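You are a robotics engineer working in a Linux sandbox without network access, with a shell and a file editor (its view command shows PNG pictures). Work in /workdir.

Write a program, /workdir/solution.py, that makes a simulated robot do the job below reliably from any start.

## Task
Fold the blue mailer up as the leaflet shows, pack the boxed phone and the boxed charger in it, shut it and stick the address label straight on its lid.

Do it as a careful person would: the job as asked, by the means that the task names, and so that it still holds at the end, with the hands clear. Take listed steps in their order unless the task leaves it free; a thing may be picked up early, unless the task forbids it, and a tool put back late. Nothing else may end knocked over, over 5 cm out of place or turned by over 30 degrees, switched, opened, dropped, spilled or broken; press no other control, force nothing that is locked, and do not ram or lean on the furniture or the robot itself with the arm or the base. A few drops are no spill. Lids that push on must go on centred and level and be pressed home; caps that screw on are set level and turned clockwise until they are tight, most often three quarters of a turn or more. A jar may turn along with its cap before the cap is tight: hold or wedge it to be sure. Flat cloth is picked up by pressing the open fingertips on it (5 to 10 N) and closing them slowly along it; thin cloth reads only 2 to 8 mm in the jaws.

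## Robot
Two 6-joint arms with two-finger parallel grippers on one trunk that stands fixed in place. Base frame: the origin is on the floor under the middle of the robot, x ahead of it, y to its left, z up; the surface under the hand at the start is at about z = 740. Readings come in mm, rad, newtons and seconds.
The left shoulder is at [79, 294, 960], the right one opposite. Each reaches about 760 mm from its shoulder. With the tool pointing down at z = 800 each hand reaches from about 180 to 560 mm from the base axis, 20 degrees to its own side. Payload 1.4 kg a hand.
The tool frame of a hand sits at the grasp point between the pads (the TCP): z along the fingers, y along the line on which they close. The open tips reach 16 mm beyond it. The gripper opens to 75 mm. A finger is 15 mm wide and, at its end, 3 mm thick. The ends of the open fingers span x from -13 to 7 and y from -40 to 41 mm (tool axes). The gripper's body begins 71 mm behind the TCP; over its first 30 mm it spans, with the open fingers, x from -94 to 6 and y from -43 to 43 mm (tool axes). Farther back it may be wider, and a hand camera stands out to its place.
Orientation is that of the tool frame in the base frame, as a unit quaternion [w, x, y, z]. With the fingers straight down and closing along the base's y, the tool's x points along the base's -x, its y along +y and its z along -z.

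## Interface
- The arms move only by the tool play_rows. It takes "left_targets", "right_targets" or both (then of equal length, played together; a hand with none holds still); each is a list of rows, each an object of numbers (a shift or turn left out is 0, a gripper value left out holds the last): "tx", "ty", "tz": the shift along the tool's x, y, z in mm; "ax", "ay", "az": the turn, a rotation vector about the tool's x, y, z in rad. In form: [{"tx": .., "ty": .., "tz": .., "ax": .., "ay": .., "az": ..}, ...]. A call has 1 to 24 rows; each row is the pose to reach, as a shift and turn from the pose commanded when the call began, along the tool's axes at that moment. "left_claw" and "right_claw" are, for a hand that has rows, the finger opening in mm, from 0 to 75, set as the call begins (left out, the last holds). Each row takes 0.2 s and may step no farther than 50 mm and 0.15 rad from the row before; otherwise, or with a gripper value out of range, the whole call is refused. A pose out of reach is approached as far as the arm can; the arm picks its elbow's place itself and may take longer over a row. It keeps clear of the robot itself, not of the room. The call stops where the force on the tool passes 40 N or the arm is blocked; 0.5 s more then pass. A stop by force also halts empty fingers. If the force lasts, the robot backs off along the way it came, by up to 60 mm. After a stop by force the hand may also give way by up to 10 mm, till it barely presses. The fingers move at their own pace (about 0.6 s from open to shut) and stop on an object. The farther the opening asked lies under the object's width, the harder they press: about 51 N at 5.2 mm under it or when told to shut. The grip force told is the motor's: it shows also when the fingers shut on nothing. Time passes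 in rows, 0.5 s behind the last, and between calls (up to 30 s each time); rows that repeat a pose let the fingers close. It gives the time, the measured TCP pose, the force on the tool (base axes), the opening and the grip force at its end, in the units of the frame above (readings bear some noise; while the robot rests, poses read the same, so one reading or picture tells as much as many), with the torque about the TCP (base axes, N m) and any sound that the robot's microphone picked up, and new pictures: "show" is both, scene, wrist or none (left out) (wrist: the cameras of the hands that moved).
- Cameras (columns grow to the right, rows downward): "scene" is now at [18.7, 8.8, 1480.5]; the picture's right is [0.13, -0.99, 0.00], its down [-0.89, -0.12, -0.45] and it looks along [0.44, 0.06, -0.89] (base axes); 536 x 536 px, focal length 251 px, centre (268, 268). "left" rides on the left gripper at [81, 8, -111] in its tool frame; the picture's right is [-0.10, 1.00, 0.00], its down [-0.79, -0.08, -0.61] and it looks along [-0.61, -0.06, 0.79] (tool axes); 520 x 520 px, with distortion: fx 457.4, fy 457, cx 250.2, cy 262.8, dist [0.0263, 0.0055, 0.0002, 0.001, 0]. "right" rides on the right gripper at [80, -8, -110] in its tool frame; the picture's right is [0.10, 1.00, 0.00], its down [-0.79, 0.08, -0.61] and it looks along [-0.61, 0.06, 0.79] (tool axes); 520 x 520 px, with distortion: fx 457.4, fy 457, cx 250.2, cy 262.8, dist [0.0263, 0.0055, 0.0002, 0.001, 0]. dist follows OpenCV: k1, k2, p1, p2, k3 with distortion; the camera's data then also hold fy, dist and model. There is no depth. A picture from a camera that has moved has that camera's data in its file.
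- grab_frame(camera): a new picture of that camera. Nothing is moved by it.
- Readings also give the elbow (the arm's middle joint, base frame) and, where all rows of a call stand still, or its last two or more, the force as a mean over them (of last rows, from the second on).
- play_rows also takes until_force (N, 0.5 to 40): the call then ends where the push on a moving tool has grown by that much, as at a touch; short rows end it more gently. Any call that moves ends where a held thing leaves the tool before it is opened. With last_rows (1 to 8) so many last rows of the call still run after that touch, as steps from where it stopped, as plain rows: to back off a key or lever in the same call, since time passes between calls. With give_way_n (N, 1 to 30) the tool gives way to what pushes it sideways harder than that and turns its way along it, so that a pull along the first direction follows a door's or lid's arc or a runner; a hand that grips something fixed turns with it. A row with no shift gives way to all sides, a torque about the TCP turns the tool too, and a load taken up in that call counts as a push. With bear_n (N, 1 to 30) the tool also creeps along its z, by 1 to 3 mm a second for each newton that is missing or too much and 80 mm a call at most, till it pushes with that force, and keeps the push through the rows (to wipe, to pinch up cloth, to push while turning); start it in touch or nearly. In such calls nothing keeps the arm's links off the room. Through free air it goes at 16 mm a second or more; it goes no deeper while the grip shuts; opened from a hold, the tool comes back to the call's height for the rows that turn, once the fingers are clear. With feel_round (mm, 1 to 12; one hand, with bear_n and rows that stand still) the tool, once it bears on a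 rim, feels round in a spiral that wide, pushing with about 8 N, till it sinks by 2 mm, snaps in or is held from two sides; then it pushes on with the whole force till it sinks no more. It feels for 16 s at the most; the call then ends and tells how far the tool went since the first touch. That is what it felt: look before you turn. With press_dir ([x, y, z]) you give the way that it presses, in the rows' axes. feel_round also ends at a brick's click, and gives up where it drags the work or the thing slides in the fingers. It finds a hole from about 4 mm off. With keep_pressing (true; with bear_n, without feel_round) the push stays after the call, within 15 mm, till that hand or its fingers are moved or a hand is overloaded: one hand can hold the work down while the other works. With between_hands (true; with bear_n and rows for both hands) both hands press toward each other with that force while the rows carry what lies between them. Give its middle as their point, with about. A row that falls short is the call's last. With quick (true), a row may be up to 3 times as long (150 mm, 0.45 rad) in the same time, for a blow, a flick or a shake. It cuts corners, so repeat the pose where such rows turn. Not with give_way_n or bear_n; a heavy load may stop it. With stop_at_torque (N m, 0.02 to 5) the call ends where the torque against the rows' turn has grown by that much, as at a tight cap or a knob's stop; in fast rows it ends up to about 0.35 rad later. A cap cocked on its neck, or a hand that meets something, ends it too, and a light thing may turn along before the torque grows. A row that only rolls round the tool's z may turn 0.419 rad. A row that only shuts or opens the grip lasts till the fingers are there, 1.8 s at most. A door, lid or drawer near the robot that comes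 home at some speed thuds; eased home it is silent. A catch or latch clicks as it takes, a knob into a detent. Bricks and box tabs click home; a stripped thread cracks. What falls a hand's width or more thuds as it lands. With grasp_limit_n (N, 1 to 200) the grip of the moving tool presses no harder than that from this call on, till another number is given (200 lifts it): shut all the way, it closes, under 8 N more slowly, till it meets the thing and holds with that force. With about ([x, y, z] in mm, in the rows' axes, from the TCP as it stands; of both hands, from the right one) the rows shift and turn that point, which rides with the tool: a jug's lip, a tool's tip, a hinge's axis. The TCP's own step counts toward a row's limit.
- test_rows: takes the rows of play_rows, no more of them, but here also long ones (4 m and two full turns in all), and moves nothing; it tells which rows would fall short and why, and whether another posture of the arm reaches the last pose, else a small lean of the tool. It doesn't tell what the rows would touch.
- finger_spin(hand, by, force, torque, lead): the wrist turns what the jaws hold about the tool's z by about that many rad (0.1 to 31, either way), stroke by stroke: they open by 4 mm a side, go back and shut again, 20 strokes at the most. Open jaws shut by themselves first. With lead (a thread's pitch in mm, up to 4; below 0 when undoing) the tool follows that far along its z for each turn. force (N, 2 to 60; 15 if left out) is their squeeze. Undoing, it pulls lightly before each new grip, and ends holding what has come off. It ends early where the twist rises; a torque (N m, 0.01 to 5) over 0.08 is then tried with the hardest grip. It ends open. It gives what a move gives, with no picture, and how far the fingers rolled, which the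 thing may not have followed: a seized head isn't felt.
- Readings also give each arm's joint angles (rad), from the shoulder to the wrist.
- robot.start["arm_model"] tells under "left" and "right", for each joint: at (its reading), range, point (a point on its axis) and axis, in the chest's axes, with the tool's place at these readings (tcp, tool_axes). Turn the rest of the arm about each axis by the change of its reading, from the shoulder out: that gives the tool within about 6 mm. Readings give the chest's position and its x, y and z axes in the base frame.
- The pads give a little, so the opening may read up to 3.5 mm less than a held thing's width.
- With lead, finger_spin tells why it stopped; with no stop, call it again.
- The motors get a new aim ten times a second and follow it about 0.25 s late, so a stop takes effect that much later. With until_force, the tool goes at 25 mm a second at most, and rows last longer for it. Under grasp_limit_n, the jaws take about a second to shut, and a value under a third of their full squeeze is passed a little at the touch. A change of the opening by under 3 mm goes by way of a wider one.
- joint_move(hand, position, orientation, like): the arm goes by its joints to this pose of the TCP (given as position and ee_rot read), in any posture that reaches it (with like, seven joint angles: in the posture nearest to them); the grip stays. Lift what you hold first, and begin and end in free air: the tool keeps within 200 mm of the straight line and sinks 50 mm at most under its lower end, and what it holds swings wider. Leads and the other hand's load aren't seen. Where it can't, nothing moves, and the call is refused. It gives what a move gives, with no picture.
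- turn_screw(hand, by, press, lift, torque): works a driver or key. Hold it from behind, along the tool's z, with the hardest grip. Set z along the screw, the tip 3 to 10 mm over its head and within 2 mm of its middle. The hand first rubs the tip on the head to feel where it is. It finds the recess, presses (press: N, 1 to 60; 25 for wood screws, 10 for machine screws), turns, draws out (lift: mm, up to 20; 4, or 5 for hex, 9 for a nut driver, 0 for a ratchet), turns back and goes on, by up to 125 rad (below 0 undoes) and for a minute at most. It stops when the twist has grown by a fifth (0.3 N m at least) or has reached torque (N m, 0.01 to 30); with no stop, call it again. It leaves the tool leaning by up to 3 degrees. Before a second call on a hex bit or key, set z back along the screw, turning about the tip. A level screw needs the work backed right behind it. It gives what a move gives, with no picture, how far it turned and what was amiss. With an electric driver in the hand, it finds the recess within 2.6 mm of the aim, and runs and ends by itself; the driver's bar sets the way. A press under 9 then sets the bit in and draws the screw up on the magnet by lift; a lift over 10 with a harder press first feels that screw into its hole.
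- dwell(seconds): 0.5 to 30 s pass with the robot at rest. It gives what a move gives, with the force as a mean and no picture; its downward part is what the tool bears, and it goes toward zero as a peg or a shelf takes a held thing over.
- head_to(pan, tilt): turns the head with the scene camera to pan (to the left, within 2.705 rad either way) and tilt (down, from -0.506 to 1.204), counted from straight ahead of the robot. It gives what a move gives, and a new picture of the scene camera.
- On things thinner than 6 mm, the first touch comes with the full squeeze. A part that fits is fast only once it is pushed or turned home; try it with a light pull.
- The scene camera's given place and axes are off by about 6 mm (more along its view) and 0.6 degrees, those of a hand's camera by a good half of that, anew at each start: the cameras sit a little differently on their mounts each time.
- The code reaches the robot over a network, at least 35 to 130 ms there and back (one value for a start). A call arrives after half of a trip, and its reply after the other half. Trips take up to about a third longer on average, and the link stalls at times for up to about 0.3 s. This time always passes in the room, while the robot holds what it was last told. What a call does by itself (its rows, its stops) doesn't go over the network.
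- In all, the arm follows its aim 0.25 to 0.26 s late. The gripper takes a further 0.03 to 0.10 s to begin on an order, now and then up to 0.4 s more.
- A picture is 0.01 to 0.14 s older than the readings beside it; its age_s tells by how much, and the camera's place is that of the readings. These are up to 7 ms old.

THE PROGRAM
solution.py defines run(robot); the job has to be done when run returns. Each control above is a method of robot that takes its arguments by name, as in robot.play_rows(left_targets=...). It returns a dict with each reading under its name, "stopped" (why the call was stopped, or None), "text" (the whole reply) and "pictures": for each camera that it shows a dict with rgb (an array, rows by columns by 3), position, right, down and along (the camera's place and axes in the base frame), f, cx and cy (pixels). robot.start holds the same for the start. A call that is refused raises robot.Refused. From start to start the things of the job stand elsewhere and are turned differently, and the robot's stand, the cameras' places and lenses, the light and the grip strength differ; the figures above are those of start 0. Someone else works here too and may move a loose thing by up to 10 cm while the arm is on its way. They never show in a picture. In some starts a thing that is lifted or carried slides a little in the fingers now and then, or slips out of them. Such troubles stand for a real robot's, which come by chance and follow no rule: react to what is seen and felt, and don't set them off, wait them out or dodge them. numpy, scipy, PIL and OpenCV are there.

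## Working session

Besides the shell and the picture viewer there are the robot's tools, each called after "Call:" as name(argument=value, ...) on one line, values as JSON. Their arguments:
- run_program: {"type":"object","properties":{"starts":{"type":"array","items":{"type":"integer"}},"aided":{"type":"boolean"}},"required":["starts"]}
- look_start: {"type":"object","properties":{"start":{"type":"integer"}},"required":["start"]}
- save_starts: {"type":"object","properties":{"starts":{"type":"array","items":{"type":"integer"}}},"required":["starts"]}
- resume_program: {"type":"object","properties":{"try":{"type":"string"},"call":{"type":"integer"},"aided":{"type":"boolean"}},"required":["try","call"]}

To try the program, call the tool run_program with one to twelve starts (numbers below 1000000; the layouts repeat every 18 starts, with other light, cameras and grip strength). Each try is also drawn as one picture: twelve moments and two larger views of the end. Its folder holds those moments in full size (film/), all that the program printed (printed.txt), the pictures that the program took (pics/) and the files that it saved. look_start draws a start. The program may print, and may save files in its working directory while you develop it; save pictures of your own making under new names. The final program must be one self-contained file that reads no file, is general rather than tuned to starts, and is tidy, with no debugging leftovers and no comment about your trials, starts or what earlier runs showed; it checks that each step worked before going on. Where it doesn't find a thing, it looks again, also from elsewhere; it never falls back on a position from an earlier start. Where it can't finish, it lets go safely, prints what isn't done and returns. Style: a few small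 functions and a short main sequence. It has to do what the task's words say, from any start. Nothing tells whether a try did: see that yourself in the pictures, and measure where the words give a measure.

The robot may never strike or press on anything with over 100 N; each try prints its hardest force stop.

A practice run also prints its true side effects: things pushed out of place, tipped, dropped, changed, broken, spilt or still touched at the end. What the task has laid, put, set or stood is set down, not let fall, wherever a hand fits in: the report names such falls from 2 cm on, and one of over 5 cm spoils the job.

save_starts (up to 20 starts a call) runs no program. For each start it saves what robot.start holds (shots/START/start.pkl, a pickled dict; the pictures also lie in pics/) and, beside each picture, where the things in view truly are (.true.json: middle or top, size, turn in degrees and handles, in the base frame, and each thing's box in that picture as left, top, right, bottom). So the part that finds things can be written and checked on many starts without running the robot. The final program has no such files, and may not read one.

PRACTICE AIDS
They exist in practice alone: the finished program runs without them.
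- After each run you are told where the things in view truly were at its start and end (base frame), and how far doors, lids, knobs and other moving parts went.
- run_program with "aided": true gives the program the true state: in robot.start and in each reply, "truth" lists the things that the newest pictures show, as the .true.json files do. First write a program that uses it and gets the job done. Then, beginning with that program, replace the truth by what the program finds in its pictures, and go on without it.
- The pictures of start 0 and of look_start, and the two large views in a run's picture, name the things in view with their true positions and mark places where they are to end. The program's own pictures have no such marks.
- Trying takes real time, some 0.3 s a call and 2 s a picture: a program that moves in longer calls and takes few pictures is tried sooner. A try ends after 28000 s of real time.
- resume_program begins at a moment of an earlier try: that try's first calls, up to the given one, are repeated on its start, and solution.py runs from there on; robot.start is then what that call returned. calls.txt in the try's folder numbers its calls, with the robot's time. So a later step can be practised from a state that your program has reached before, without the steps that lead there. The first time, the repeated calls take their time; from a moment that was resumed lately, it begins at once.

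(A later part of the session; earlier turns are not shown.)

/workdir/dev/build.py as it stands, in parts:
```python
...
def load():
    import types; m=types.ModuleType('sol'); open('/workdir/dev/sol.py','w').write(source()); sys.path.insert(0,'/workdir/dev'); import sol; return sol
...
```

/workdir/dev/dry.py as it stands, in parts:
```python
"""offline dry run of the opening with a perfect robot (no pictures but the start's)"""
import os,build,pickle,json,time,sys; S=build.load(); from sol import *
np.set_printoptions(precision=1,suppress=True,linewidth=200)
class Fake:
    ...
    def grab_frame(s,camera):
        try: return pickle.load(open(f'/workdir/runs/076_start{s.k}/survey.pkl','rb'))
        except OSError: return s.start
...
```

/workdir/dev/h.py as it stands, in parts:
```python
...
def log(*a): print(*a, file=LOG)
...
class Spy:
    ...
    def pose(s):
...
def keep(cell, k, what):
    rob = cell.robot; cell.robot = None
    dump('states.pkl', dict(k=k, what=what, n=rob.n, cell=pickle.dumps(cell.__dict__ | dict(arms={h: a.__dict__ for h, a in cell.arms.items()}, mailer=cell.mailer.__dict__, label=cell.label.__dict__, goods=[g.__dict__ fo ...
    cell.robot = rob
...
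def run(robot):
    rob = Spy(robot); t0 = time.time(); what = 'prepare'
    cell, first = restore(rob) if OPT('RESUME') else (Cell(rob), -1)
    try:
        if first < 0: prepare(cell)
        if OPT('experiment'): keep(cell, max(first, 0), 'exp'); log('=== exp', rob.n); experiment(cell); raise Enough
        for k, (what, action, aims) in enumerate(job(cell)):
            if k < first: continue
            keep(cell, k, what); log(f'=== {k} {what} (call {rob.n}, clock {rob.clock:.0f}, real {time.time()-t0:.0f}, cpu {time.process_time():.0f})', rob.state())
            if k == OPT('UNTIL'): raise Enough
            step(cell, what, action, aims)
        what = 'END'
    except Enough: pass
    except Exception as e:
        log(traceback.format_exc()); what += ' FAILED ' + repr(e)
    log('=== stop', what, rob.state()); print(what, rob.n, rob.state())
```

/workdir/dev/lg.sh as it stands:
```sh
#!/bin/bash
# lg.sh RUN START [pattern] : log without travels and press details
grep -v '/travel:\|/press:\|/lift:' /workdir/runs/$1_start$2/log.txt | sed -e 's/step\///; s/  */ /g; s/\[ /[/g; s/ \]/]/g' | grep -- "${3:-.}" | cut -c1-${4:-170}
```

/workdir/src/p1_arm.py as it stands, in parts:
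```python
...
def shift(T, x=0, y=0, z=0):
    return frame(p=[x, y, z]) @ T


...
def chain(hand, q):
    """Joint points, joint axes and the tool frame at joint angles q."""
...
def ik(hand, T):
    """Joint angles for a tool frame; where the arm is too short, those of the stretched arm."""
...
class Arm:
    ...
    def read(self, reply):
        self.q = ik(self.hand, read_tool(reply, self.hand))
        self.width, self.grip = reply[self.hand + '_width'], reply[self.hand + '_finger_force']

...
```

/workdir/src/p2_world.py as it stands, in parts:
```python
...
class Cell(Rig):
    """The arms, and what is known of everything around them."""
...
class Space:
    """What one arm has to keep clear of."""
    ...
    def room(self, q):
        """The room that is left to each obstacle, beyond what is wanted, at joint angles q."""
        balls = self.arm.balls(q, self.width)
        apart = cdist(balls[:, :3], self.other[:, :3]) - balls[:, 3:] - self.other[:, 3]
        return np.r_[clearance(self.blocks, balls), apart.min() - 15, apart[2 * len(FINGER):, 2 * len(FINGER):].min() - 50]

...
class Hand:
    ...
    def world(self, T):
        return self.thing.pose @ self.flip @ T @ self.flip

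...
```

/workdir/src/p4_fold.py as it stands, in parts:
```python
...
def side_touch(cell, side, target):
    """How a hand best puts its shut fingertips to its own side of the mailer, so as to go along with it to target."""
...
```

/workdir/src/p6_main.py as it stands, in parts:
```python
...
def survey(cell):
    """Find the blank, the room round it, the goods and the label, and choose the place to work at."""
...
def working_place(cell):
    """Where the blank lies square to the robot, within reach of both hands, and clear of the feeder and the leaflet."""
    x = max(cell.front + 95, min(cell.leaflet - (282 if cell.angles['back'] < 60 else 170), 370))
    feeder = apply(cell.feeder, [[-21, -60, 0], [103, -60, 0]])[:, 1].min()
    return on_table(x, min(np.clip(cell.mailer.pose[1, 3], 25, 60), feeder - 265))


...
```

Call:
run_program(starts=[1,5,9,12,15,16], aided=true)

```text
start 1: the program ran to its end; ended at 374 s after 221 calls; force stops 0; side effects: none; picture: runs/078_start1/film.png
truly, at the start (base frame, mm): blue mailer middle [463.0, 248.0, 741.0], turned -98.0 degrees; boxed phone middle [478.0, -124.0, 749.0], turned -39.0 degrees; blue mailer inside top [467.0, 248.0, 743.0], turned -98.0 degrees; boxed charger middle [563.0, 17.0, 750.0], turned 147.0 degrees; address label middle [390.0, 582.0, 815.0], turned -79.0 degrees; blue mailer left front ear middle [398.0, 371.0, 741.0], turned to -0.0 degrees (shut 90.0, open 0.0); blue mailer front wall middle [381.0, 259.0, 741.0], turned to 0.0 degrees (shut 90.0, open 0.0); blue mailer left outer wall middle [480.0, 372.0, 741.0], turned to 0.0 degrees (shut 90.0, open 0.0); blue mailer right front ear middle [367.0, 148.0, 741.0], turned to -0.0 degrees (shut 90.0,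 open 0.0); blue mailer left wall top middle [485.0, 407.0, 741.0], turned to -0.0 degrees (shut 90.0, open 0.0); blue mailer right inner wall middle [437.0, 56.0, 741.0], turned to -0.0 degrees (shut 90.0, open 0.0); blue mailer left inner wall middle [490.0, 440.0, 742.0], turned to -0.0 degrees (shut 90.0, open 0.0); blue mailer right wall top middle [441.0, 90.0, 741.0], turned to -0.0 degrees (shut 90.0, open 0.0); blue mailer right outer wall middle [446.0, 124.0, 741.0], turned to -0.0 degrees (shut 90.0, open 0.0); blue mailer left back ear middle [559.0, 349.0, 742.0], turned to 0.0 degrees (shut 90.0, open 0.0); blue mailer back wall middle [546.0, 237.0, 741.0], turned to -0.0 degrees (shut 90.0, open 0.0)
truly, at the end (base frame, mm): blue mailer middle [370.0, 56.0, 742.0], turned -89.0 degrees; boxed phone middle [506.0, -214.0, 749.0], turned -39.0 degrees; blue mailer inside top [374.0, 56.0, 743.0], turned -89.0 degrees; boxed charger middle [377.0, -283.0, 750.0], turned 146.0 degrees; address label middle [390.0, 582.0, 815.0], turned -79.0 degrees; blue mailer front wall middle [287.0, 55.0, 742.0], turned to 0.0 degrees (shut 90.0, open 0.0); blue mailer left front ear middle [286.0, 167.0, 742.0], turned to 0.5 degrees (shut 90.0, open 0.0); blue mailer left outer wall middle [367.0, 181.0, 742.0], turned to 0.6 degrees (shut 90.0, open 0.0); blue mailer left wall top middle [367.0, 216.0, 742.0], turned to 0.0 degrees (shut 90.0, open 0.0); blue mailer right front ear middle [290.0, -58.0, 742.0], turned to 0.2 degrees (shut 90.0, open 0.0); blue mailer left inner wall middle [366.0, 250.0, 743.0], turned to -0.0 degrees (shut 90.0, open 0.0); blue mailer back wall middle [453.0, 58.0, 742.0], turned to -0.0 degrees (shut 90.0, open 0.0); blue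 mailer left back ear middle [449.0, 170.0, 742.0], turned to 0.0 degrees (shut 90.0, open 0.0); blue mailer right outer wall middle [372.0, -69.0, 742.0], turned to 0.2 degrees (shut 90.0, open 0.0); blue mailer right wall top middle [373.0, -104.0, 742.0], turned to -0.2 degrees (shut 90.0, open 0.0); blue mailer right back ear middle [453.0, -55.0, 742.0], turned to 0.0 degrees (shut 90.0, open 0.0)
truly, parts that move: blue mailer left front ear turns from 90 (shut) to 0 (open) degrees: -0 at the start, -0 to 0.5 on the way, 0.5 at the end; blue mailer front wall turns from 90 (shut) to 0 (open) degrees: 0 at the start, 0 to 13.8 on the way, 0 at the end; blue mailer left outer wall turns from 90 (shut) to 0 (open) degrees: 0 at the start, 0 to 0.6 on the way, 0.6 at the end; blue mailer right front ear turns from 90 (shut) to 0 (open) degrees: -0 at the start, -0 to 0.2 on the way, 0.2 at the end; blue mailer left wall top turns from 90 (shut) to 0 (open) degrees: -0 at the start, -0 to -0 on the way, 0 at the end; blue mailer right inner wall turns from 90 (shut) to 0 (open) degrees: -0 at the start, -0 to -0 on the way, -0 at the end; blue mailer left inner wall turns from 90 (shut) to 0 (open) degrees: -0 at the start, -0 to -0 on the way, -0 at the end; blue mailer right wall top turns from 90 (shut) to 0 (open) degrees: -0 at the start, -0.2 to -0 on the way, -0.2 at the end
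prepare 221 M[370 56 1.2]

start 5: the program ran to its end; ended at 361 s after 210 calls; force stops 0; side effects: none; picture: runs/078_start5/film.png
truly, at the start (base frame, mm): blue mailer middle [419.0, 102.0, 741.0], turned -121.0 degrees; boxed phone middle [368.0, -188.0, 749.0], turned 177.0 degrees; blue mailer inside top [423.0, 100.0, 743.0], turned -121.0 degrees; boxed charger middle [546.0, -204.0, 750.0], turned 47.0 degrees; address label middle [375.0, 544.0, 815.0], turned -94.0 degrees; blue mailer left front ear middle [407.0, 240.0, 741.0], turned to -0.0 degrees (shut 90.0, open 0.0); blue mailer front wall middle [348.0, 144.0, 741.0], turned to 0.0 degrees (shut 90.0, open 0.0); blue mailer left outer wall middle [483.0, 210.0, 741.0], turned to -0.0 degrees (shut 90.0, open 0.0); blue mailer left wall top middle [501.0, 239.0, 741.0], turned to -0.0 degrees (shut 90.0, open 0.0); blue mailer left inner wall middle [518.0, 269.0, 741.0], turned to -0.0 degrees (shut 90.0, open 0.0); blue mailer right inner wall middle [320.0, -65.0, 741.0], turned to -0.0 degrees (shut 90.0, open 0.0); blue mailer right wall top middle [338.0, -35.0, 741.0], turned to -0.0 degrees (shut 90.0, open 0.0); blue mailer right outer wall middle [355.0, -5.0, 741.0], turned to -0.0 degrees (shut 90.0, open 0.0); blue mailer right front ear middle [292.0, 47.0, 741.0], turned to -0.0 degrees (shut 90.0, open 0.0); blue mailer left back ear middle [547.0, 157.0, 741.0], turned to 0.0 degrees (shut 90.0, open 0.0); blue mailer back wall middle [491.0, 60.0, 741.0], turned to -0.0 degrees (shut 90.0, open 0.0)
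truly, at the end (base frame, mm): blue mailer middle [347.0, 71.0, 742.0], turned -90.0 degrees; boxed phone middle [402.0, -232.0, 749.0], turned 165.0 degrees; blue mailer inside top [351.0, 71.0, 743.0], turned -90.0 degrees; boxed charger middle [365.0, -330.0, 750.0], turned 47.0 degrees; blue mailer front wall middle [264.0, 71.0, 742.0], turned to 0.1 degrees (shut 90.0, open 0.0); blue mailer left front ear middle [266.0, 184.0, 742.0], turned to 0.3 degrees (shut 90.0, open 0.0); blue mailer left outer wall middle [348.0, 196.0, 742.0], turned to 0.1 degrees (shut 90.0, open 0.0); blue mailer left wall top middle [348.0, 230.0, 742.0], turned to -0.0 degrees (shut 90.0, open 0.0); blue mailer right front ear middle [265.0, -41.0, 742.0], turned to 0.3 degrees (shut 90.0, open 0.0); blue mailer back wall middle [430.0, 70.0, 742.0], turned to -0.0 degrees (shut 90.0, open 0.0); blue mailer left inner wall middle [348.0, 264.0, 742.0], turned to -0.0 degrees (shut 90.0, open 0.0); blue mailer left back ear middle [429.0, 183.0, 742.0], turned to 0.0 degrees (shut 90.0, open 0.0); blue mailer right outer wall middle [346.0, -54.0, 742.0], turned to 0.1 degrees (shut 90.0, open 0.0); blue mailer right wall top middle [346.0, -89.0, 742.0], turned to -0.1 degrees (shut 90.0, open 0.0); blue mailer right back ear middle [428.0, -43.0, 742.0], turned to 0.0 degrees (shut 90.0, open 0.0); blue mailer lid middle [511.0, 69.0, 742.0], turned to 0.0 degrees (shut 90.0, open 0.0)
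truly, parts that move: blue mailer left front ear turns from 90 (shut) to 0 (open) degrees: -0 at the start, -0 to 0.3 on the way, 0.3 at the end; blue mailer front wall turns from 90 (shut) to 0 (open) degrees: 0 at the start, 0 to 14.1 on the way, 0.1 at the end; blue mailer left outer wall turns from 90 (shut) to 0 (open) degrees: -0 at the start, -0 to 0.3 on the way, 0.1 at the end; blue mailer left wall top turns from 90 (shut) to 0 (open) degrees: -0 at the start, -0 to -0 on the way, -0 at the end; blue mailer left inner wall turns from 90 (shut) to 0 (open) degrees: -0 at the start, -0 to -0 on the way, -0 at the end; blue mailer right inner wall turns from 90 (shut) to 0 (open) degrees: -0 at the start, -0 to -0 on the way, -0 at the end; blue mailer right wall top turns from 90 (shut) to 0 (open) degrees: -0 at the start, -0.1 to -0 on the way, -0.1 at the end; blue mailer right outer wall turns from 90 (shut) to 0 (open) degrees: -0 at the start, -0 to 0.3 on the way, 0.1 at the end
prepare 210 M[347 71 -0.6]

start 9: the program ran to its end; ended at 149 s after 60 calls; force stops 0; side effects: none; picture: runs/078_start9/film.png
truly, at the start (base frame, mm): blue mailer middle [317.0, 37.0, 741.0], turned -120.0 degrees; boxed phone middle [257.0, -281.0, 749.0], turned -20.0 degrees; blue mailer inside top [320.0, 35.0, 743.0], turned -120.0 degrees; boxed charger middle [465.0, -353.0, 750.0], turned 142.0 degrees; address label middle [405.0, 331.0, 815.0], turned -70.0 degrees; blue mailer right lid wing middle [406.0, -136.0, 741.0], turned to 0.0 degrees (shut 90.0, open 0.0); blue mailer right back ear middle [330.0, -101.0, 741.0], turned to 0.0 degrees (shut 90.0, open 0.0); blue mailer front wall middle [245.0, 79.0, 741.0],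 turned to 0.0 degrees (shut 90.0, open 0.0); blue mailer left front ear middle [303.0, 176.0, 741.0], turned to -0.0 degrees (shut 90.0, open 0.0); blue mailer left outer wall middle [379.0, 145.0, 741.0], turned to -0.0 degrees (shut 90.0, open 0.0); blue mailer left wall top middle [397.0, 175.0, 741.0], turned to -0.0 degrees (shut 90.0, open 0.0); blue mailer right inner wall middle [219.0, -130.0, 741.0], turned to -0.0 degrees (shut 90.0, open 0.0); blue mailer right wall top middle [236.0, -101.0, 741.0], turned to -0.0 degrees (shut 90.0, open 0.0); blue mailer back wall middle [388.0, -5.0, 741.0], turned to -0.0 degrees (shut 90.0, open 0.0); blue mailer left back ear middle [444.0, 93.0, 741.0], turned to 0.0 degrees (shut 90.0, open 0.0); blue mailer right outer wall middle [254.0, -71.0, 741.0], turned to -0.0 degrees (shut 90.0, open 0.0)
truly, at the end (base frame, mm): blue mailer middle [317.0, 37.0, 741.0], turned -120.0 degrees; boxed phone middle [257.0, -281.0, 749.0], turned -20.0 degrees; blue mailer inside top [320.0, 35.0, 743.0], turned -120.0 degrees; boxed charger middle [465.0, -353.0, 750.0], turned 142.0 degrees; address label middle [405.0, 331.0, 815.0], turned -70.0 degrees; blue mailer right lid wing middle [406.0, -136.0, 741.0], turned to 0.0 degrees (shut 90.0, open 0.0); blue mailer left front ear middle [303.0, 176.0, 741.0], turned to -0.0 degrees (shut 90.0, open 0.0); blue mailer tuck flap middle [526.0, -85.0, 741.0], turned to -0.0 degrees (shut 90.0, open 0.0); blue mailer right back ear middle [330.0, -101.0, 741.0], turned to 0.0 degrees (shut 90.0, open 0.0); blue mailer left wall top middle [397.0, 175.0, 741.0], turned to -0.0 degrees (shut 90.0, open 0.0); blue mailer left outer wall middle [379.0, 145.0, 741.0], turned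 to -0.0 degrees (shut 90.0, open 0.0); blue mailer left inner wall middle [414.0, 205.0, 741.0], turned to -0.0 degrees (shut 90.0, open 0.0); blue mailer lid middle [459.0, -46.0, 741.0], turned to -0.0 degrees (shut 90.0, open 0.0); blue mailer front wall middle [245.0, 79.0, 741.0], turned to 0.0 degrees (shut 90.0, open 0.0); label feeder middle [446.0, 346.0, 777.0], turned -70.0 degrees; blue mailer left back ear middle [444.0, 93.0, 741.0], turned to 0.0 degrees (shut 90.0, open 0.0)
truly, parts that move: blue mailer right lid wing turns from 90 (shut) to 0 (open) degrees: 0 at the start, 0 to 0 on the way, 0 at the end; blue mailer right back ear turns from 90 (shut) to 0 (open) degrees: 0 at the start, 0 to 0 on the way, 0 at the end; blue mailer front wall turns from 90 (shut) to 0 (open) degrees: 0 at the start, 0 to 0 on the way, 0 at the end; blue mailer left front ear turns from 90 (shut) to 0 (open) degrees: -0 at the start, -0 to -0 on the way, -0 at the end; blue mailer left outer wall turns from 90 (shut) to 0 (open) degrees: -0 at the start, -0 to -0 on the way, -0 at the end; blue mailer left wall top turns from 90 (shut) to 0 (open) degrees: -0 at the start, -0 to -0 on the way, -0 at the end; blue mailer right inner wall turns from 90 (shut) to 0 (open) degrees: -0 at the start, -0 to -0 on the way, -0 at the end; blue mailer right wall top turns from 90 (shut) to 0 (open) degrees: -0 at the start, -0 to -0 on the way, -0 at the end
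prepare FAILED Trouble('stopped in row 2 (right hand): the arm was blocked (forearm on something outside); the commanded pose is now the measured one') 60 M[317 37 -30.0]

start 12: the program ran to its end; ended at 333 s after 206 calls; force stops 0; side effects: none; picture: runs/078_start12/film.png
truly, at the start (base frame, mm): blue mailer middle [390.0, 119.0, 741.0], turned -62.0 degrees; boxed phone middle [291.0, -231.0, 749.0], turned 127.0 degrees; blue mailer inside top [393.0, 121.0, 743.0], turned -62.0 degrees; boxed charger middle [499.0, -257.0, 750.0], turned -146.0 degrees; address label middle [327.0, 424.0, 815.0], turned -105.0 degrees; blue mailer right front ear middle [371.0, -19.0, 741.0], turned to -0.0 degrees (shut 90.0, open 0.0); blue mailer right wall top middle [466.0, -22.0, 741.0], turned to -0.0 degrees (shut 90.0, open 0.0); blue mailer right outer wall middle [449.0, 9.0, 741.0], turned to -0.0 degrees (shut 90.0, open 0.0); blue mailer right inner wall middle [482.0, -52.0, 741.0], turned to -0.0 degrees (shut 90.0, open 0.0); blue mailer front wall middle [317.0, 80.0, 741.0], turned to 0.0 degrees (shut 90.0, open 0.0); blue mailer left front ear middle [265.0, 179.0, 741.0], turned to -0.0 degrees (shut 90.0, open 0.0); blue mailer left outer wall middle [330.0, 229.0, 741.0], turned to -0.0 degrees (shut 90.0, open 0.0); blue mailer left wall top middle [314.0, 260.0, 741.0], turned to -0.0 degrees (shut 90.0, open 0.0); blue mailer left inner wall middle [298.0, 289.0, 741.0], turned to -0.0 degrees (shut 90.0, open 0.0); blue mailer right back ear middle [515.0, 58.0, 741.0], turned to 0.0 degrees (shut 90.0, open 0.0); blue mailer left back ear middle [408.0, 257.0, 741.0], turned to 0.0 degrees (shut 90.0, open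 0.0)
truly, at the end (base frame, mm): blue mailer middle [351.0, 66.0, 742.0], turned -84.0 degrees; boxed phone middle [259.0, -262.0, 749.0], turned 126.0 degrees; blue mailer inside top [355.0, 66.0, 743.0], turned -84.0 degrees; boxed charger middle [499.0, -257.0, 750.0], turned -146.0 degrees; blue mailer front wall middle [268.0, 57.0, 742.0], turned to 0.0 degrees (shut 90.0, open 0.0); blue mailer left front ear middle [257.0, 169.0, 742.0], turned to 0.4 degrees (shut 90.0, open 0.0); blue mailer left outer wall middle [337.0, 190.0, 742.0], turned to 0.1 degrees (shut 90.0, open 0.0); blue mailer left wall top middle [334.0, 225.0, 742.0], turned to 0.0 degrees (shut 90.0, open 0.0); blue mailer right front ear middle [281.0, -55.0, 742.0], turned to 0.4 degrees (shut 90.0, open 0.0); blue mailer back wall middle [433.0, 75.0, 741.0], turned to 0.0 degrees (shut 90.0, open 0.0); blue mailer left inner wall middle [330.0, 259.0, 742.0], turned to -0.0 degrees (shut 90.0, open 0.0); blue mailer left back ear middle [420.0, 186.0, 742.0], turned to 0.0 degrees (shut 90.0, open 0.0); blue mailer right outer wall middle [364.0, -58.0, 742.0], turned to 0.1 degrees (shut 90.0, open 0.0); blue mailer right wall top middle [368.0, -93.0, 742.0], turned to -0.0 degrees (shut 90.0, open 0.0); blue mailer right back ear middle [444.0, -37.0, 742.0], turned to 0.2 degrees (shut 90.0, open 0.0); blue mailer lid middle [514.0, 83.0, 742.0], turned to 0.0 degrees (shut 90.0, open 0.0)
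truly, parts that move: blue mailer right front ear turns from 90 (shut) to 0 (open) degrees: -0 at the start, -0 to 0.4 on the way, 0.4 at the end; blue mailer right wall top turns from 90 (shut) to 0 (open) degrees: -0 at the start, -0 to -0 on the way, -0 at the end; blue mailer right outer wall turns from 90 (shut) to 0 (open) degrees: -0 at the start, -0 to 0.2 on the way, 0.1 at the end; blue mailer right inner wall turns from 90 (shut) to 0 (open) degrees: -0 at the start, -0 to -0 on the way, 0 at the end; blue mailer front wall turns from 90 (shut) to 0 (open) degrees: 0 at the start, 0 to 10.3 on the way, 0 at the end; blue mailer left front ear turns from 90 (shut) to 0 (open) degrees: -0 at the start, -0 to 0.4 on the way, 0.4 at the end; blue mailer left outer wall turns from 90 (shut) to 0 (open) degrees: -0 at the start, -0 to 0.5 on the way, 0.1 at the end; blue mailer left wall top turns from 90 (shut) to 0 (open) degrees: -0 at the start, -0 to 0.1 on the way, 0 at the end
prepare 206 M[351 66 6.1]

start 15: the program ran to its end; ended at 135 s after 58 calls; force stops 0; side effects: none; picture: runs/078_start15/film.png
truly, at the start (base frame, mm): blue mailer middle [295.0, 89.0, 741.0], turned -53.0 degrees; boxed phone middle [254.0, -272.0, 749.0], turned 104.0 degrees; blue mailer inside top [299.0, 92.0, 743.0], turned -53.0 degrees; boxed charger middle [449.0, -210.0, 750.0], turned -104.0 degrees; address label middle [293.0, 396.0, 815.0], turned -57.0 degrees; blue mailer back wall middle [362.0, 139.0, 741.0], turned to -0.0 degrees (shut 90.0, open 0.0); blue mailer lid middle [427.0, 188.0, 741.0], turned to -0.0 degrees (shut 90.0, open 0.0); blue mailer left back ear middle [293.0, 228.0, 741.0], turned to 0.0 degrees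 (shut 90.0, open 0.0); blue mailer left lid wing middle [364.0, 272.0, 741.0], turned to 0.0 degrees (shut 90.0, open 0.0); blue mailer left outer wall middle [220.0, 189.0, 741.0], turned to -0.0 degrees (shut 90.0, open 0.0); blue mailer right back ear middle [428.0, 48.0, 741.0], turned to 0.0 degrees (shut 90.0, open 0.0); blue mailer right lid wing middle [490.0, 104.0, 741.0], turned to 0.0 degrees (shut 90.0, open 0.0); blue mailer tuck flap middle [489.0, 234.0, 741.0], turned to -0.0 degrees (shut 90.0, open 0.0); blue mailer left wall top middle [200.0, 217.0, 741.0], turned to -0.0 degrees (shut 90.0, open 0.0); blue mailer right front ear middle [298.0, -50.0, 741.0], turned to -0.0 degrees (shut 90.0, open 0.0); blue mailer right outer wall middle [370.0, -11.0, 741.0], turned to -0.0 degrees (shut 90.0, open 0.0)
truly, at the end (base frame, mm): blue mailer middle [295.0, 89.0, 741.0], turned -53.0 degrees; boxed phone middle [254.0, -272.0, 749.0], turned 104.0 degrees; blue mailer inside top [299.0, 92.0, 743.0], turned -53.0 degrees; boxed charger middle [449.0, -210.0, 750.0], turned -104.0 degrees; address label middle [293.0, 396.0, 815.0], turned -57.0 degrees; blue mailer left inner wall middle [179.0, 244.0, 741.0], turned to -0.0 degrees (shut 90.0, open 0.0); blue mailer left wall top middle [200.0, 217.0, 741.0], turned to -0.0 degrees (shut 90.0, open 0.0); blue mailer left back ear middle [293.0, 228.0, 741.0], turned to 0.0 degrees (shut 90.0, open 0.0); blue mailer left outer wall middle [220.0, 189.0, 741.0], turned to -0.0 degrees (shut 90.0, open 0.0); blue mailer left lid wing middle [364.0, 272.0, 741.0], turned to 0.0 degrees (shut 90.0, open 0.0); label feeder middle [329.0, 419.0, 777.0], turned -57.0 degrees; blue mailer left front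 ear middle [163.0, 130.0, 741.0], turned to -0.0 degrees (shut 90.0, open 0.0); blue mailer back wall middle [362.0, 139.0, 741.0], turned to -0.0 degrees (shut 90.0, open 0.0); blue mailer lid middle [427.0, 188.0, 741.0], turned to -0.0 degrees (shut 90.0, open 0.0); blue mailer right front ear middle [298.0, -50.0, 741.0], turned to -0.0 degrees (shut 90.0, open 0.0); blue mailer front wall middle [229.0, 40.0, 741.0], turned to 0.0 degrees (shut 90.0, open 0.0)
truly, parts that move: blue mailer back wall turns from 90 (shut) to 0 (open) degrees: -0 at the start, -0 to -0 on the way, -0 at the end; blue mailer lid turns from 90 (shut) to 0 (open) degrees: -0 at the start, -0 to -0 on the way, -0 at the end; blue mailer left back ear turns from 90 (shut) to 0 (open) degrees: 0 at the start, 0 to 0 on the way, 0 at the end; blue mailer left lid wing turns from 90 (shut) to 0 (open) degrees: 0 at the start, 0 to 0 on the way, 0 at the end; blue mailer left outer wall turns from 90 (shut) to 0 (open) degrees: -0 at the start, -0 to -0 on the way, -0 at the end; blue mailer right back ear turns from 90 (shut) to 0 (open) degrees: 0 at the start, 0 to 0 on the way, 0 at the end; blue mailer right lid wing turns from 90 (shut) to 0 (open) degrees: 0 at the start, 0 to 0 on the way, 0 at the end; blue mailer tuck flap turns from 90 (shut) to 0 (open) degrees: -0 at the start, -0 to -0 on the way, -0 at the end
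prepare FAILED Trouble('an arm could not reach') 58 M[295 89 36.8]

start 16: the program ran to its end; ended at 433 s after 267 calls; force stops 0; side effects: none; picture: runs/078_start16/film.png
truly, at the start (base frame, mm): blue mailer middle [413.0, 56.0, 741.0], turned -54.0 degrees; boxed phone middle [326.0, -315.0, 749.0], turned -23.0 degrees; blue mailer inside top [416.0, 59.0, 743.0], turned -54.0 degrees; boxed charger middle [474.0, -217.0, 750.0], turned 163.0 degrees; address label middle [451.0, 334.0, 815.0], turned -66.0 degrees; blue mailer left front ear middle [281.0, 99.0, 741.0], turned to -0.0 degrees (shut 90.0, open 0.0); blue mailer left outer wall middle [339.0, 157.0, 741.0], turned to -0.0 degrees (shut 90.0, open 0.0); blue mailer left wall top middle [319.0, 186.0, 741.0], turned to -0.0 degrees (shut 90.0, open 0.0); blue mailer left inner wall middle [299.0, 213.0, 741.0], turned to -0.0 degrees (shut 90.0, open 0.0); blue mailer right front ear middle [413.0, -83.0, 741.0], turned to -0.0 degrees (shut 90.0, open 0.0); blue mailer front wall middle [346.0, 8.0, 741.0], turned to 0.0 degrees (shut 90.0, open 0.0); blue mailer left back ear middle [413.0, 195.0, 741.0], turned to 0.0 degrees (shut 90.0, open 0.0); blue mailer back wall middle [480.0, 105.0, 741.0], turned to -0.0 degrees (shut 90.0, open 0.0); blue mailer right outer wall middle [487.0, -45.0, 741.0], turned to -0.0 degrees (shut 90.0, open 0.0); blue mailer right wall top middle [507.0, -73.0, 741.0], turned to -0.0 degrees (shut 90.0, open 0.0); blue mailer left lid wing middle [484.0, 238.0, 741.0], turned to 0.0 degrees (shut 90.0, open 0.0)
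truly, at the end (base frame, mm): blue mailer middle [360.0, 9.0, 742.0], turned -84.0 degrees; boxed phone middle [323.0, -345.0, 749.0], turned -23.0 degrees; blue mailer inside top [364.0, 9.0, 743.0], turned -84.0 degrees; boxed charger middle [494.0, -281.0, 750.0], turned 163.0 degrees; address label middle [451.0, 334.0, 815.0], turned -65.0 degrees; blue mailer front wall middle [278.0, 1.0, 742.0], turned to 0.1 degrees (shut 90.0, open 0.0); blue mailer left front ear middle [268.0, 113.0, 742.0], turned to 0.3 degrees (shut 90.0, open 0.0); blue mailer left outer wall middle [347.0, 133.0, 742.0], turned to 0.1 degrees (shut 90.0, open 0.0); blue mailer left wall top middle [344.0, 168.0, 742.0], turned to -0.0 degrees (shut 90.0, open 0.0); blue mailer right front ear middle [290.0, -111.0, 742.0], turned to 0.3 degrees (shut 90.0, open 0.0); blue mailer back wall middle [443.0, 17.0, 742.0], turned to -0.0 degrees (shut 90.0, open 0.0); blue mailer left inner wall middle [340.0, 202.0, 742.0], turned to -0.0 degrees (shut 90.0, open 0.0); blue mailer left back ear middle [430.0, 129.0, 742.0], turned to 0.1 degrees (shut 90.0, open 0.0); blue mailer right outer wall middle [372.0, -116.0, 742.0], turned to 0.1 degrees (shut 90.0, open 0.0); blue mailer right wall top middle [376.0, -150.0, 742.0], turned to -0.0 degrees (shut 90.0, open 0.0); blue mailer right back ear middle [452.0, -95.0, 742.0], turned to 0.1 degrees (shut 90.0, open 0.0)
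truly, parts that move: blue mailer left front ear turns from 90 (shut) to 0 (open) degrees: -0 at the start, -0 to 0.3 on the way, 0.3 at the end; blue mailer left outer wall turns from 90 (shut) to 0 (open) degrees: -0 at the start, -0 to 0.1 on the way, 0.1 at the end; blue mailer left wall top turns from 90 (shut) to 0 (open) degrees: -0 at the start, -0 to -0 on the way, -0 at the end; blue mailer left inner wall turns from 90 (shut) to 0 (open) degrees: -0 at the start, -0 to 0.1 on the way, -0 at the end; blue mailer right front ear turns from 90 (shut) to 0 (open) degrees: -0 at the start, -0 to 0.3 on the way, 0.3 at the end; blue mailer front wall turns from 90 (shut) to 0 (open) degrees: 0 at the start, 0 to 10.7 on the way, 0.1 at the end; blue mailer left back ear turns from 90 (shut) to 0 (open) degrees: 0 at the start, 0 to 0.1 on the way, 0.1 at the end; blue mailer back wall turns from 90 (shut) to 0 (open) degrees: -0 at the start, -0 to -0 on the way, -0 at the end
prepare 267 M[360 9 5.5]
```

```bash
cd /workdir && for k in 1 5 12 16; do grep PRY runs/078_start$k/log.txt | sed "s/^/$k /"; done | awk '{k=$3" "$4" "$5" "$6; a[k]=a[k]" | "$1":"substr($8,4)","substr($9,4)","substr($10,4)","$12} END{for(k in a) print k, a[k]}' | sort; for k in 1 5 9 12 15 16; do grep -h 'CAL\|!' runs/078_start$k/log.txt | cut -c1-330 | head -4; done; dev/lg.sh 078 12 'together\|TRACK\|===' | head -40
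```

```text
10 17 4 70  | 1:-48,68.6,67.8,F=13 | 1:-48,68.0,67.7,F=12 | 5:-51,65.0,64.4,F=11 | 5:-45,71.7,49.1,F=0 | 12:-54,63.2,62.4,F=10 | 12:-53,63.5,45.1,F=0 | 16:-50,67.8,67.3,F=10 | 16:-52,66.3,65.9,F=11
13 17 6 59  | 1:-49,67.5,66.3,F=14 | 1:-48,68.5,67.8,F=14 | 5:-65,52.9,52.3,F=10 | 5:-61,58.2,58.2,F=10 | 12:-67,49.7,44.7,F=0 | 12:-65,51.1,43.0,F=0 | 16:-63,55.4,55.4,F=10 | 16:-64,51.7,44.0,F=0
13 17 6 70  | 1:-46,69.9,69.1,F=14 | 1:-48,68.3,67.2,F=12 | 5:-52,64.2,63.8,F=10 | 5:-47,70.6,67.6,F=11 | 12:-52,64.1,64.1,F=10 | 12:-54,62.4,62.5,F=10 | 16:-50,67.9,45.1,F=0 | 16:-54,62.9,60.2,F=10
13 20 3 64  | 1:-48,69.9,69.2,F=13 | 1:-48,69.8,69.4,F=13 | 5:-59,60.1,60.1,F=10 | 5:-47,69.4,69.0,F=14 | 12:-59,59.3,59.2,F=10 | 12:-60,57.8,58.0,F=9 | 16:-58,59.4,59.4,F=10 | 16:-61,58.7,58.6,F=10
16 22 6 64  | 1:-48,68.5,68.0,F=13 | 1:-47,69.5,68.7,F=13 | 5:-59,59.6,59.4,F=10 | 5:-47,69.2,68.0,F=14 | 12:-58,59.8,59.7,F=10 | 12:-62,55.1,54.9,F=10 | 16:-59,58.4,58.4,F=10 | 16:-59,60.0,59.9,F=10
20 17 6 59  | 1:-55,62.3,59.5,F=13 | 1:-56,60.2,59.4,F=13 | 5:-66,51.9,51.1,F=10 | 5:-67,50.8,51.2,F=10 | 12:-66,49.4,42.7,F=0 | 12:-64,53.0,52.8,F=10 | 16:-67,50.2,42.6,F=0 | 16:-67,49.0,44.6,F=0
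    CAL (np.float64(0.4821834683990565), 21) [-2.8 7.2 0.7] (12.8s)
    CAL (np.float64(0.48972232614867006), 21) [1.4 -5.4 -0.9] (12.5s)
    CAL (np.float64(0.41252051869561934), 21) [17.5 -1.2 0.8] (13.2s)
   ! 59 ['the right forearm leant on something, up to 34 N', 'hardest press of base, trunk or arm so far: 34 N']
   ! 60 ['the right forearm leant on something, up to 41 N', 'hardest press of base, trunk or arm so far: 41 N', 'stopped in row 2 (right hand): the arm was blocked (forearm on something outside); the commanded pose is now the measured one']
    CAL (np.float64(0.4738592513344547), 21) [10.7 -9.1 -1.7] (12.8s)
    CAL (np.float64(0.48915726305304064), 21) [2.4 -8.6 -1.4] (12.6s)
   ! 58 ["left hand out of reach, approached as far as the arm can: row 16 (row 16: the arm would meet the robot's body; short by 6.0 mm and 0.017 rad)"]
    CAL (np.float64(0.5115245482530884), 21) [-10.6 -8.1 -1.7] (12.3s)
 56 TRACK ['s', 'l', 'r'] err [9.8 -8.0 -1.6] (0.6s)
 67 TRACK ['s', 'l'] err [11.8 -8.4 -0.7] (0.4s)
 70 TRACK ['s', 'r'] err [8.9 -10.3 -1.1] (0.4s)
 72 slide_mailer/together:905 l [1.5 239.3 5.9] e[1.5 -0.7 -0.1] w0 g44 r4 | M[390 119 28.0] 
 72 slide_mailer/together:905 r [-1.7 -240.6 5.8] e[-1.7 -0.6 -0.2] w0 g46 r8 | M[390 119 28.0] 
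 73 slide_mailer/together:905 l [0.3 227.8 -1.6] e[0.3 1.8 -1.6] w0 g44 r5 | M[392 116 29.0] 
 73 slide_mailer/together:905 r [0.6 -231.9 2.8] e[0.6 -5.9 2.8] w0 g46 r10 | M[392 116 29.0] 
 74 slide_mailer/together:905 l [54.9 173.9 -1.6] e[2.9 4. -1.6] w0 g45 r7 | M[369 67 4.0] 
 74 slide_mailer/together:905 r [-140.3 -240.5 3.3] e[10.4 -6.4 3.3] w0 g46 r6 | M[369 67 4.0] 
 75 slide_mailer/together:905 l [1.5 246.1 28.] e[1.5 2.1 3.] w0 g44 r3 | M[368 67 4.0] 
 75 slide_mailer/together:905 r [0.3 -244.3 25.5] e[0.3 -0.3 0.5] w0 g46 r4 | M[368 67 4.0] 
 82 TRACK ['s', 'l', 'r'] err [8.6 -8.2 -2.1] (0.5s)
=== exp 82
 84 TRACK ['s', 'l'] err [9.3 -9.0 -1.8] lo:-3/0 lw:4/0 (0.4s)
 98 TRACK ['s', 'l'] err [8.6 -8.3 -1.6] lo:-3/0 (0.4s)
108 TRACK ['s', 'l'] err [8.7 -8.1 -1.5] lo:-3/0 (0.4s)
118 TRACK ['s', 'l'] err [9.0 -8.1 -1.4] lo:-3/0 (0.4s)
128 TRACK ['s', 'l'] err [9.0 -8.4 -1.3] lo:-3/0 (0.4s)
138 TRACK ['s', 'l'] err [9.0 -8.3 -1.5] lo:-4/0 (0.4s)
148 TRACK ['s', 'l'] err [8.7 -8.3 -1.4] lo:-3/0 (0.4s)
158 TRACK ['s', 'l'] err [8.8 -8.3 -1.5] lo:-4/0 (0.4s)
168 TRACK ['s', 'l'] err [8.6 -7.9 -1.2] lo:-4/0 (0.4s)
178 TRACK ['s', 'l'] err [8.8 -8.0 -1.6] lo:-4/0 (0.4s)
188 TRACK ['s', 'l'] err [8.7 -8.3 -1.5] lo:-4/0 (0.4s)
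198 TRACK ['s', 'l'] err [8.7 -8.3 -1.2] lo:-4/0 (0.3s)
=== stop prepare M[351 66 6.1] 
```

```bash
cd /workdir && python3 - <<'E'
s=open('dev/dry.py').read()
s=s.replace("        try: return pickle.load(open(f'/workdir/runs/076","        for f in sorted(glob.glob(f'/workdir/runs/*_start{s.k}/cal.pkl')): return dict(pictures=dict(scene=pickle.load(open(f,'rb'))['views'][0]['picture']))\n        try: return pickle.load(open(f'/workdir/runs/076").replace("import os,","import os,glob,")
open('dev/dry.py','w').write(s)
s=open('dev/h.py').read()
s=s.replace("    log('=== stop'","    keep(cell, 99, 'stop'); log('=== stop'")
open('dev/h.py','w').write(s)
E
tail -n 22 runs/078_start9/log.txt | grep -v '^ *File\|^    [a-z~]' | cut -c1-200; tail -n 40 runs/078_start15/log.txt | grep travel: | tail -3 | cut -c1-200; sed -n '59,61p' runs/078_start9/calls.txt | cut -c1-300; ls runs/078_start9 runs/078_start9/film
cd dev; cat > t.py <<'E'
import sys; sys.argv=sys.argv[:1]
from dry import *
for k in (9,15,1,5,12,16,0,4,6):
    r=Fake(k); c=r.cell=Cell(r); survey(c)
    TM=pickle.load(open(sorted(glob.glob(f'/workdir/runs/*_start{k}/cal.pkl'))[0],'rb'))['TM']
    print(k,'est',c.mailer.pose[:2,3],'true',TM[:2,3],'corner',np.array(c.corner),np.array(c.corner)-c.mailer.pose[:2,3],round(c.leaflet-c.mailer.pose[0,3]),round(c.front-c.mailer.pose[0,3]))
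    if k in (9,15):
        c.place=working_place(c)
        for s in (1,-1):
            h,T=side_touch(c,s,c.place); W=h.world(shift(T,0,14,20)); q=ik(h.name,W); print('  ',h.name,W[:3,3],W[:3,2],W[:3,0],'room',Space(c,h.name,0).room(q)[:7],'wrist',chain(h.name,q)[0][[2,3,4]].round().tolist())
E
python3 t.py
```

```text
         ~~~~~^^^^^^^^^^^^^^^^^^^
<run_path>.Trouble: stopped in row 2 (right hand): the arm was blocked (forearm on something outside); the commanded pose is now the measured one

=== stop prepare FAILED Trouble('stopped in row 2 (right hand): the arm was blocked (forearm on something outside); the commanded pose is now the measured one') M[317 37 -30.0] 
 53 stand_by/travel:438          r [-138.7 -122.1  240.8] e[-0.1 -1.1  2.4] w75 g0 r6 | M[295 89 37.0] 
 54 stand_by/travel:438          l [ 72.6 167.2 236.1] e[-1.4 -1.3 -2.3] w75 g0 r6 | M[295 89 37.0] 
 58 travel/travel:438            l [ 52.3 220.8  51.3] e[0. 0. 0.] w0 g43 r3 | M[295 89 36.8] 
59 148.2 s play_rows
60 149.4 s play_rows
runs/078_start9:
cal.pkl
calls.txt
film
film.png
log.txt
looks.pkl
pics
printed.txt
solution.py

runs/078_start9/film:
00_0s.png
01_6s.png
02_23s.png
03_38s.png
04_55s.png
05_69s.png
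06_79s.png
07_93s.png
08_109s.png
09_131s.png
10_141s.png
11_149s.png
9 est [325.9  35.5] true [316.9  37.3] corner [938.4  33. ] [612.5  -2.5] 310 -125
   left [447.3 245.8 775.8] [-0.1 -0.2 -1. ] [-0.3  1.  -0.1] room [  6.8  49.4 159.3  82.6 370.5 127.4   3.6] wrist [[264.0, 265.0, 1147.0], [478.0, 228.0, 1019.0], [473.0, 229.0, 945.0]]
   right [ 211.6 -178.4  773.6] [-0.4  0.4 -0.9] [-0.8  0.4  0.5] room [  6.2   1.4 125.  557.6 157.2 265.8 431.7] wrist [[213.0, -274.0, 1187.0], [329.0, -253.0, 964.0], [306.0, -257.0, 894.0]]
15 est [294.4  96.8] true [295.1  89.3] corner [899.4  76.8] [605. -20.] 295 -105
   left [178.8 313.2 773.6] [-0.3 -0.4 -0.9] [-0.6  0.8 -0.2] room [  5.9   1.7 173.2 167.6 561.4 280.1  10.3] wrist [[165.0, 326.0, 1209.0], [287.0, 356.0, 990.0], [256.0, 349.0, 923.0]]
   right [440.5 -97.1 775.8] [-0.1  0.1 -1. ] [-0.8 -0.6  0. ] room [  6.8  39.7 140.3 305.5  91.8  63.5 386.6] wrist [[281.0, -195.0, 1099.0], [495.0, -93.0, 1013.0], [493.0, -94.0, 940.0]]
1 est [476. 256.] true [463.3 248.3] corner [1053.5  218.5] [577.5 -37.5] 275 -200
5 est [406.5 110.7] true [419.4 102. ] corner [996.5 180.7] [590.  70.] 280 -185
12 est [389.9 112.5] true [389.9 118.9] corner [964.9  62.5] [575. -50.] 275 -190
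16 est [413.6  55.2] true [412.9  56.3] corner [1008.6   35.2] [595. -20.] 290 -185
0 est [376.3  24. ] true [375.7  36. ] corner [976.3  49. ] [600.  25.] 290 -180
4 est [449.1  -8.2] true [439.7 -14. ] corner [1046.6   79.3] [597.5  87.5] 295 -175
6 est [360.  68.] true [364.1  64.8] corner [930. 113.] [570.  45.] 265 -175
```

```bash
cd /workdir && grep -v '^ *File\|^    [a-z~]\|^ *[~^]' runs/078_start9/log.txt | tail -n 12 | cut -c1-200; python3 -c "
import cv2,numpy as np
a=[cv2.imread(f) for f in ('runs/078_start9/film/10_141s.png','runs/078_start9/film/11_149s.png','runs/078_start15/film/'+sorted(__import__('os').listdir('runs/078_start15/film'))[-1])]
cv2.imwrite('v/a.png',np.hstack([x[100:450] for x in a]))"
```

```text
 52 stand_by/travel:438          r [  58.3 -175.4  239.8] e[ 1.  -0.5  1.4] w75 g0 r4 | M[317 37 -30.2] 
    CAL (np.float64(0.41252051869561934), 21) [17.5 -1.2 0.8] (13.2s)
 53 stand_by/travel:438          r [  57.  -177.3  236.9] e[ 1.4 -1.9 -1.5] w75 g0 r5 | M[317 37 -30.2] 
 56   TRACK ['s', 'l', 'r'] err [17.8 -1.9 0.7]  (0.3s)
   ! 59 ['the right forearm leant on something, up to 34 N', 'hardest press of base, trunk or arm so far: 34 N']
 59 travel/travel:438            r [ 312.4 -231.7   81.2] e[-16.2  36.1  36.2] w28 g0 r23 | M[317 37 -30.0] 
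   ! 60 ['the right forearm leant on something, up to 41 N', 'hardest press of base, trunk or arm so far: 41 N', 'stopped in row 2 (right hand): the arm was blocked (forearm on something outside); the
 60 slide_good/press:487         r [ 314.3 -228.5   79.1] e[0. 0. 0.] w28 g0 r3 | M[317 37 -30.0] 
Traceback (most recent call last):
<run_path>.Trouble: stopped in row 2 (right hand): the arm was blocked (forearm on something outside); the commanded pose is now the measured one

=== stop prepare FAILED Trouble('stopped in row 2 (right hand): the arm was blocked (forearm on something outside); the commanded pose is now the measured one') M[317 37 -30.0] 
```

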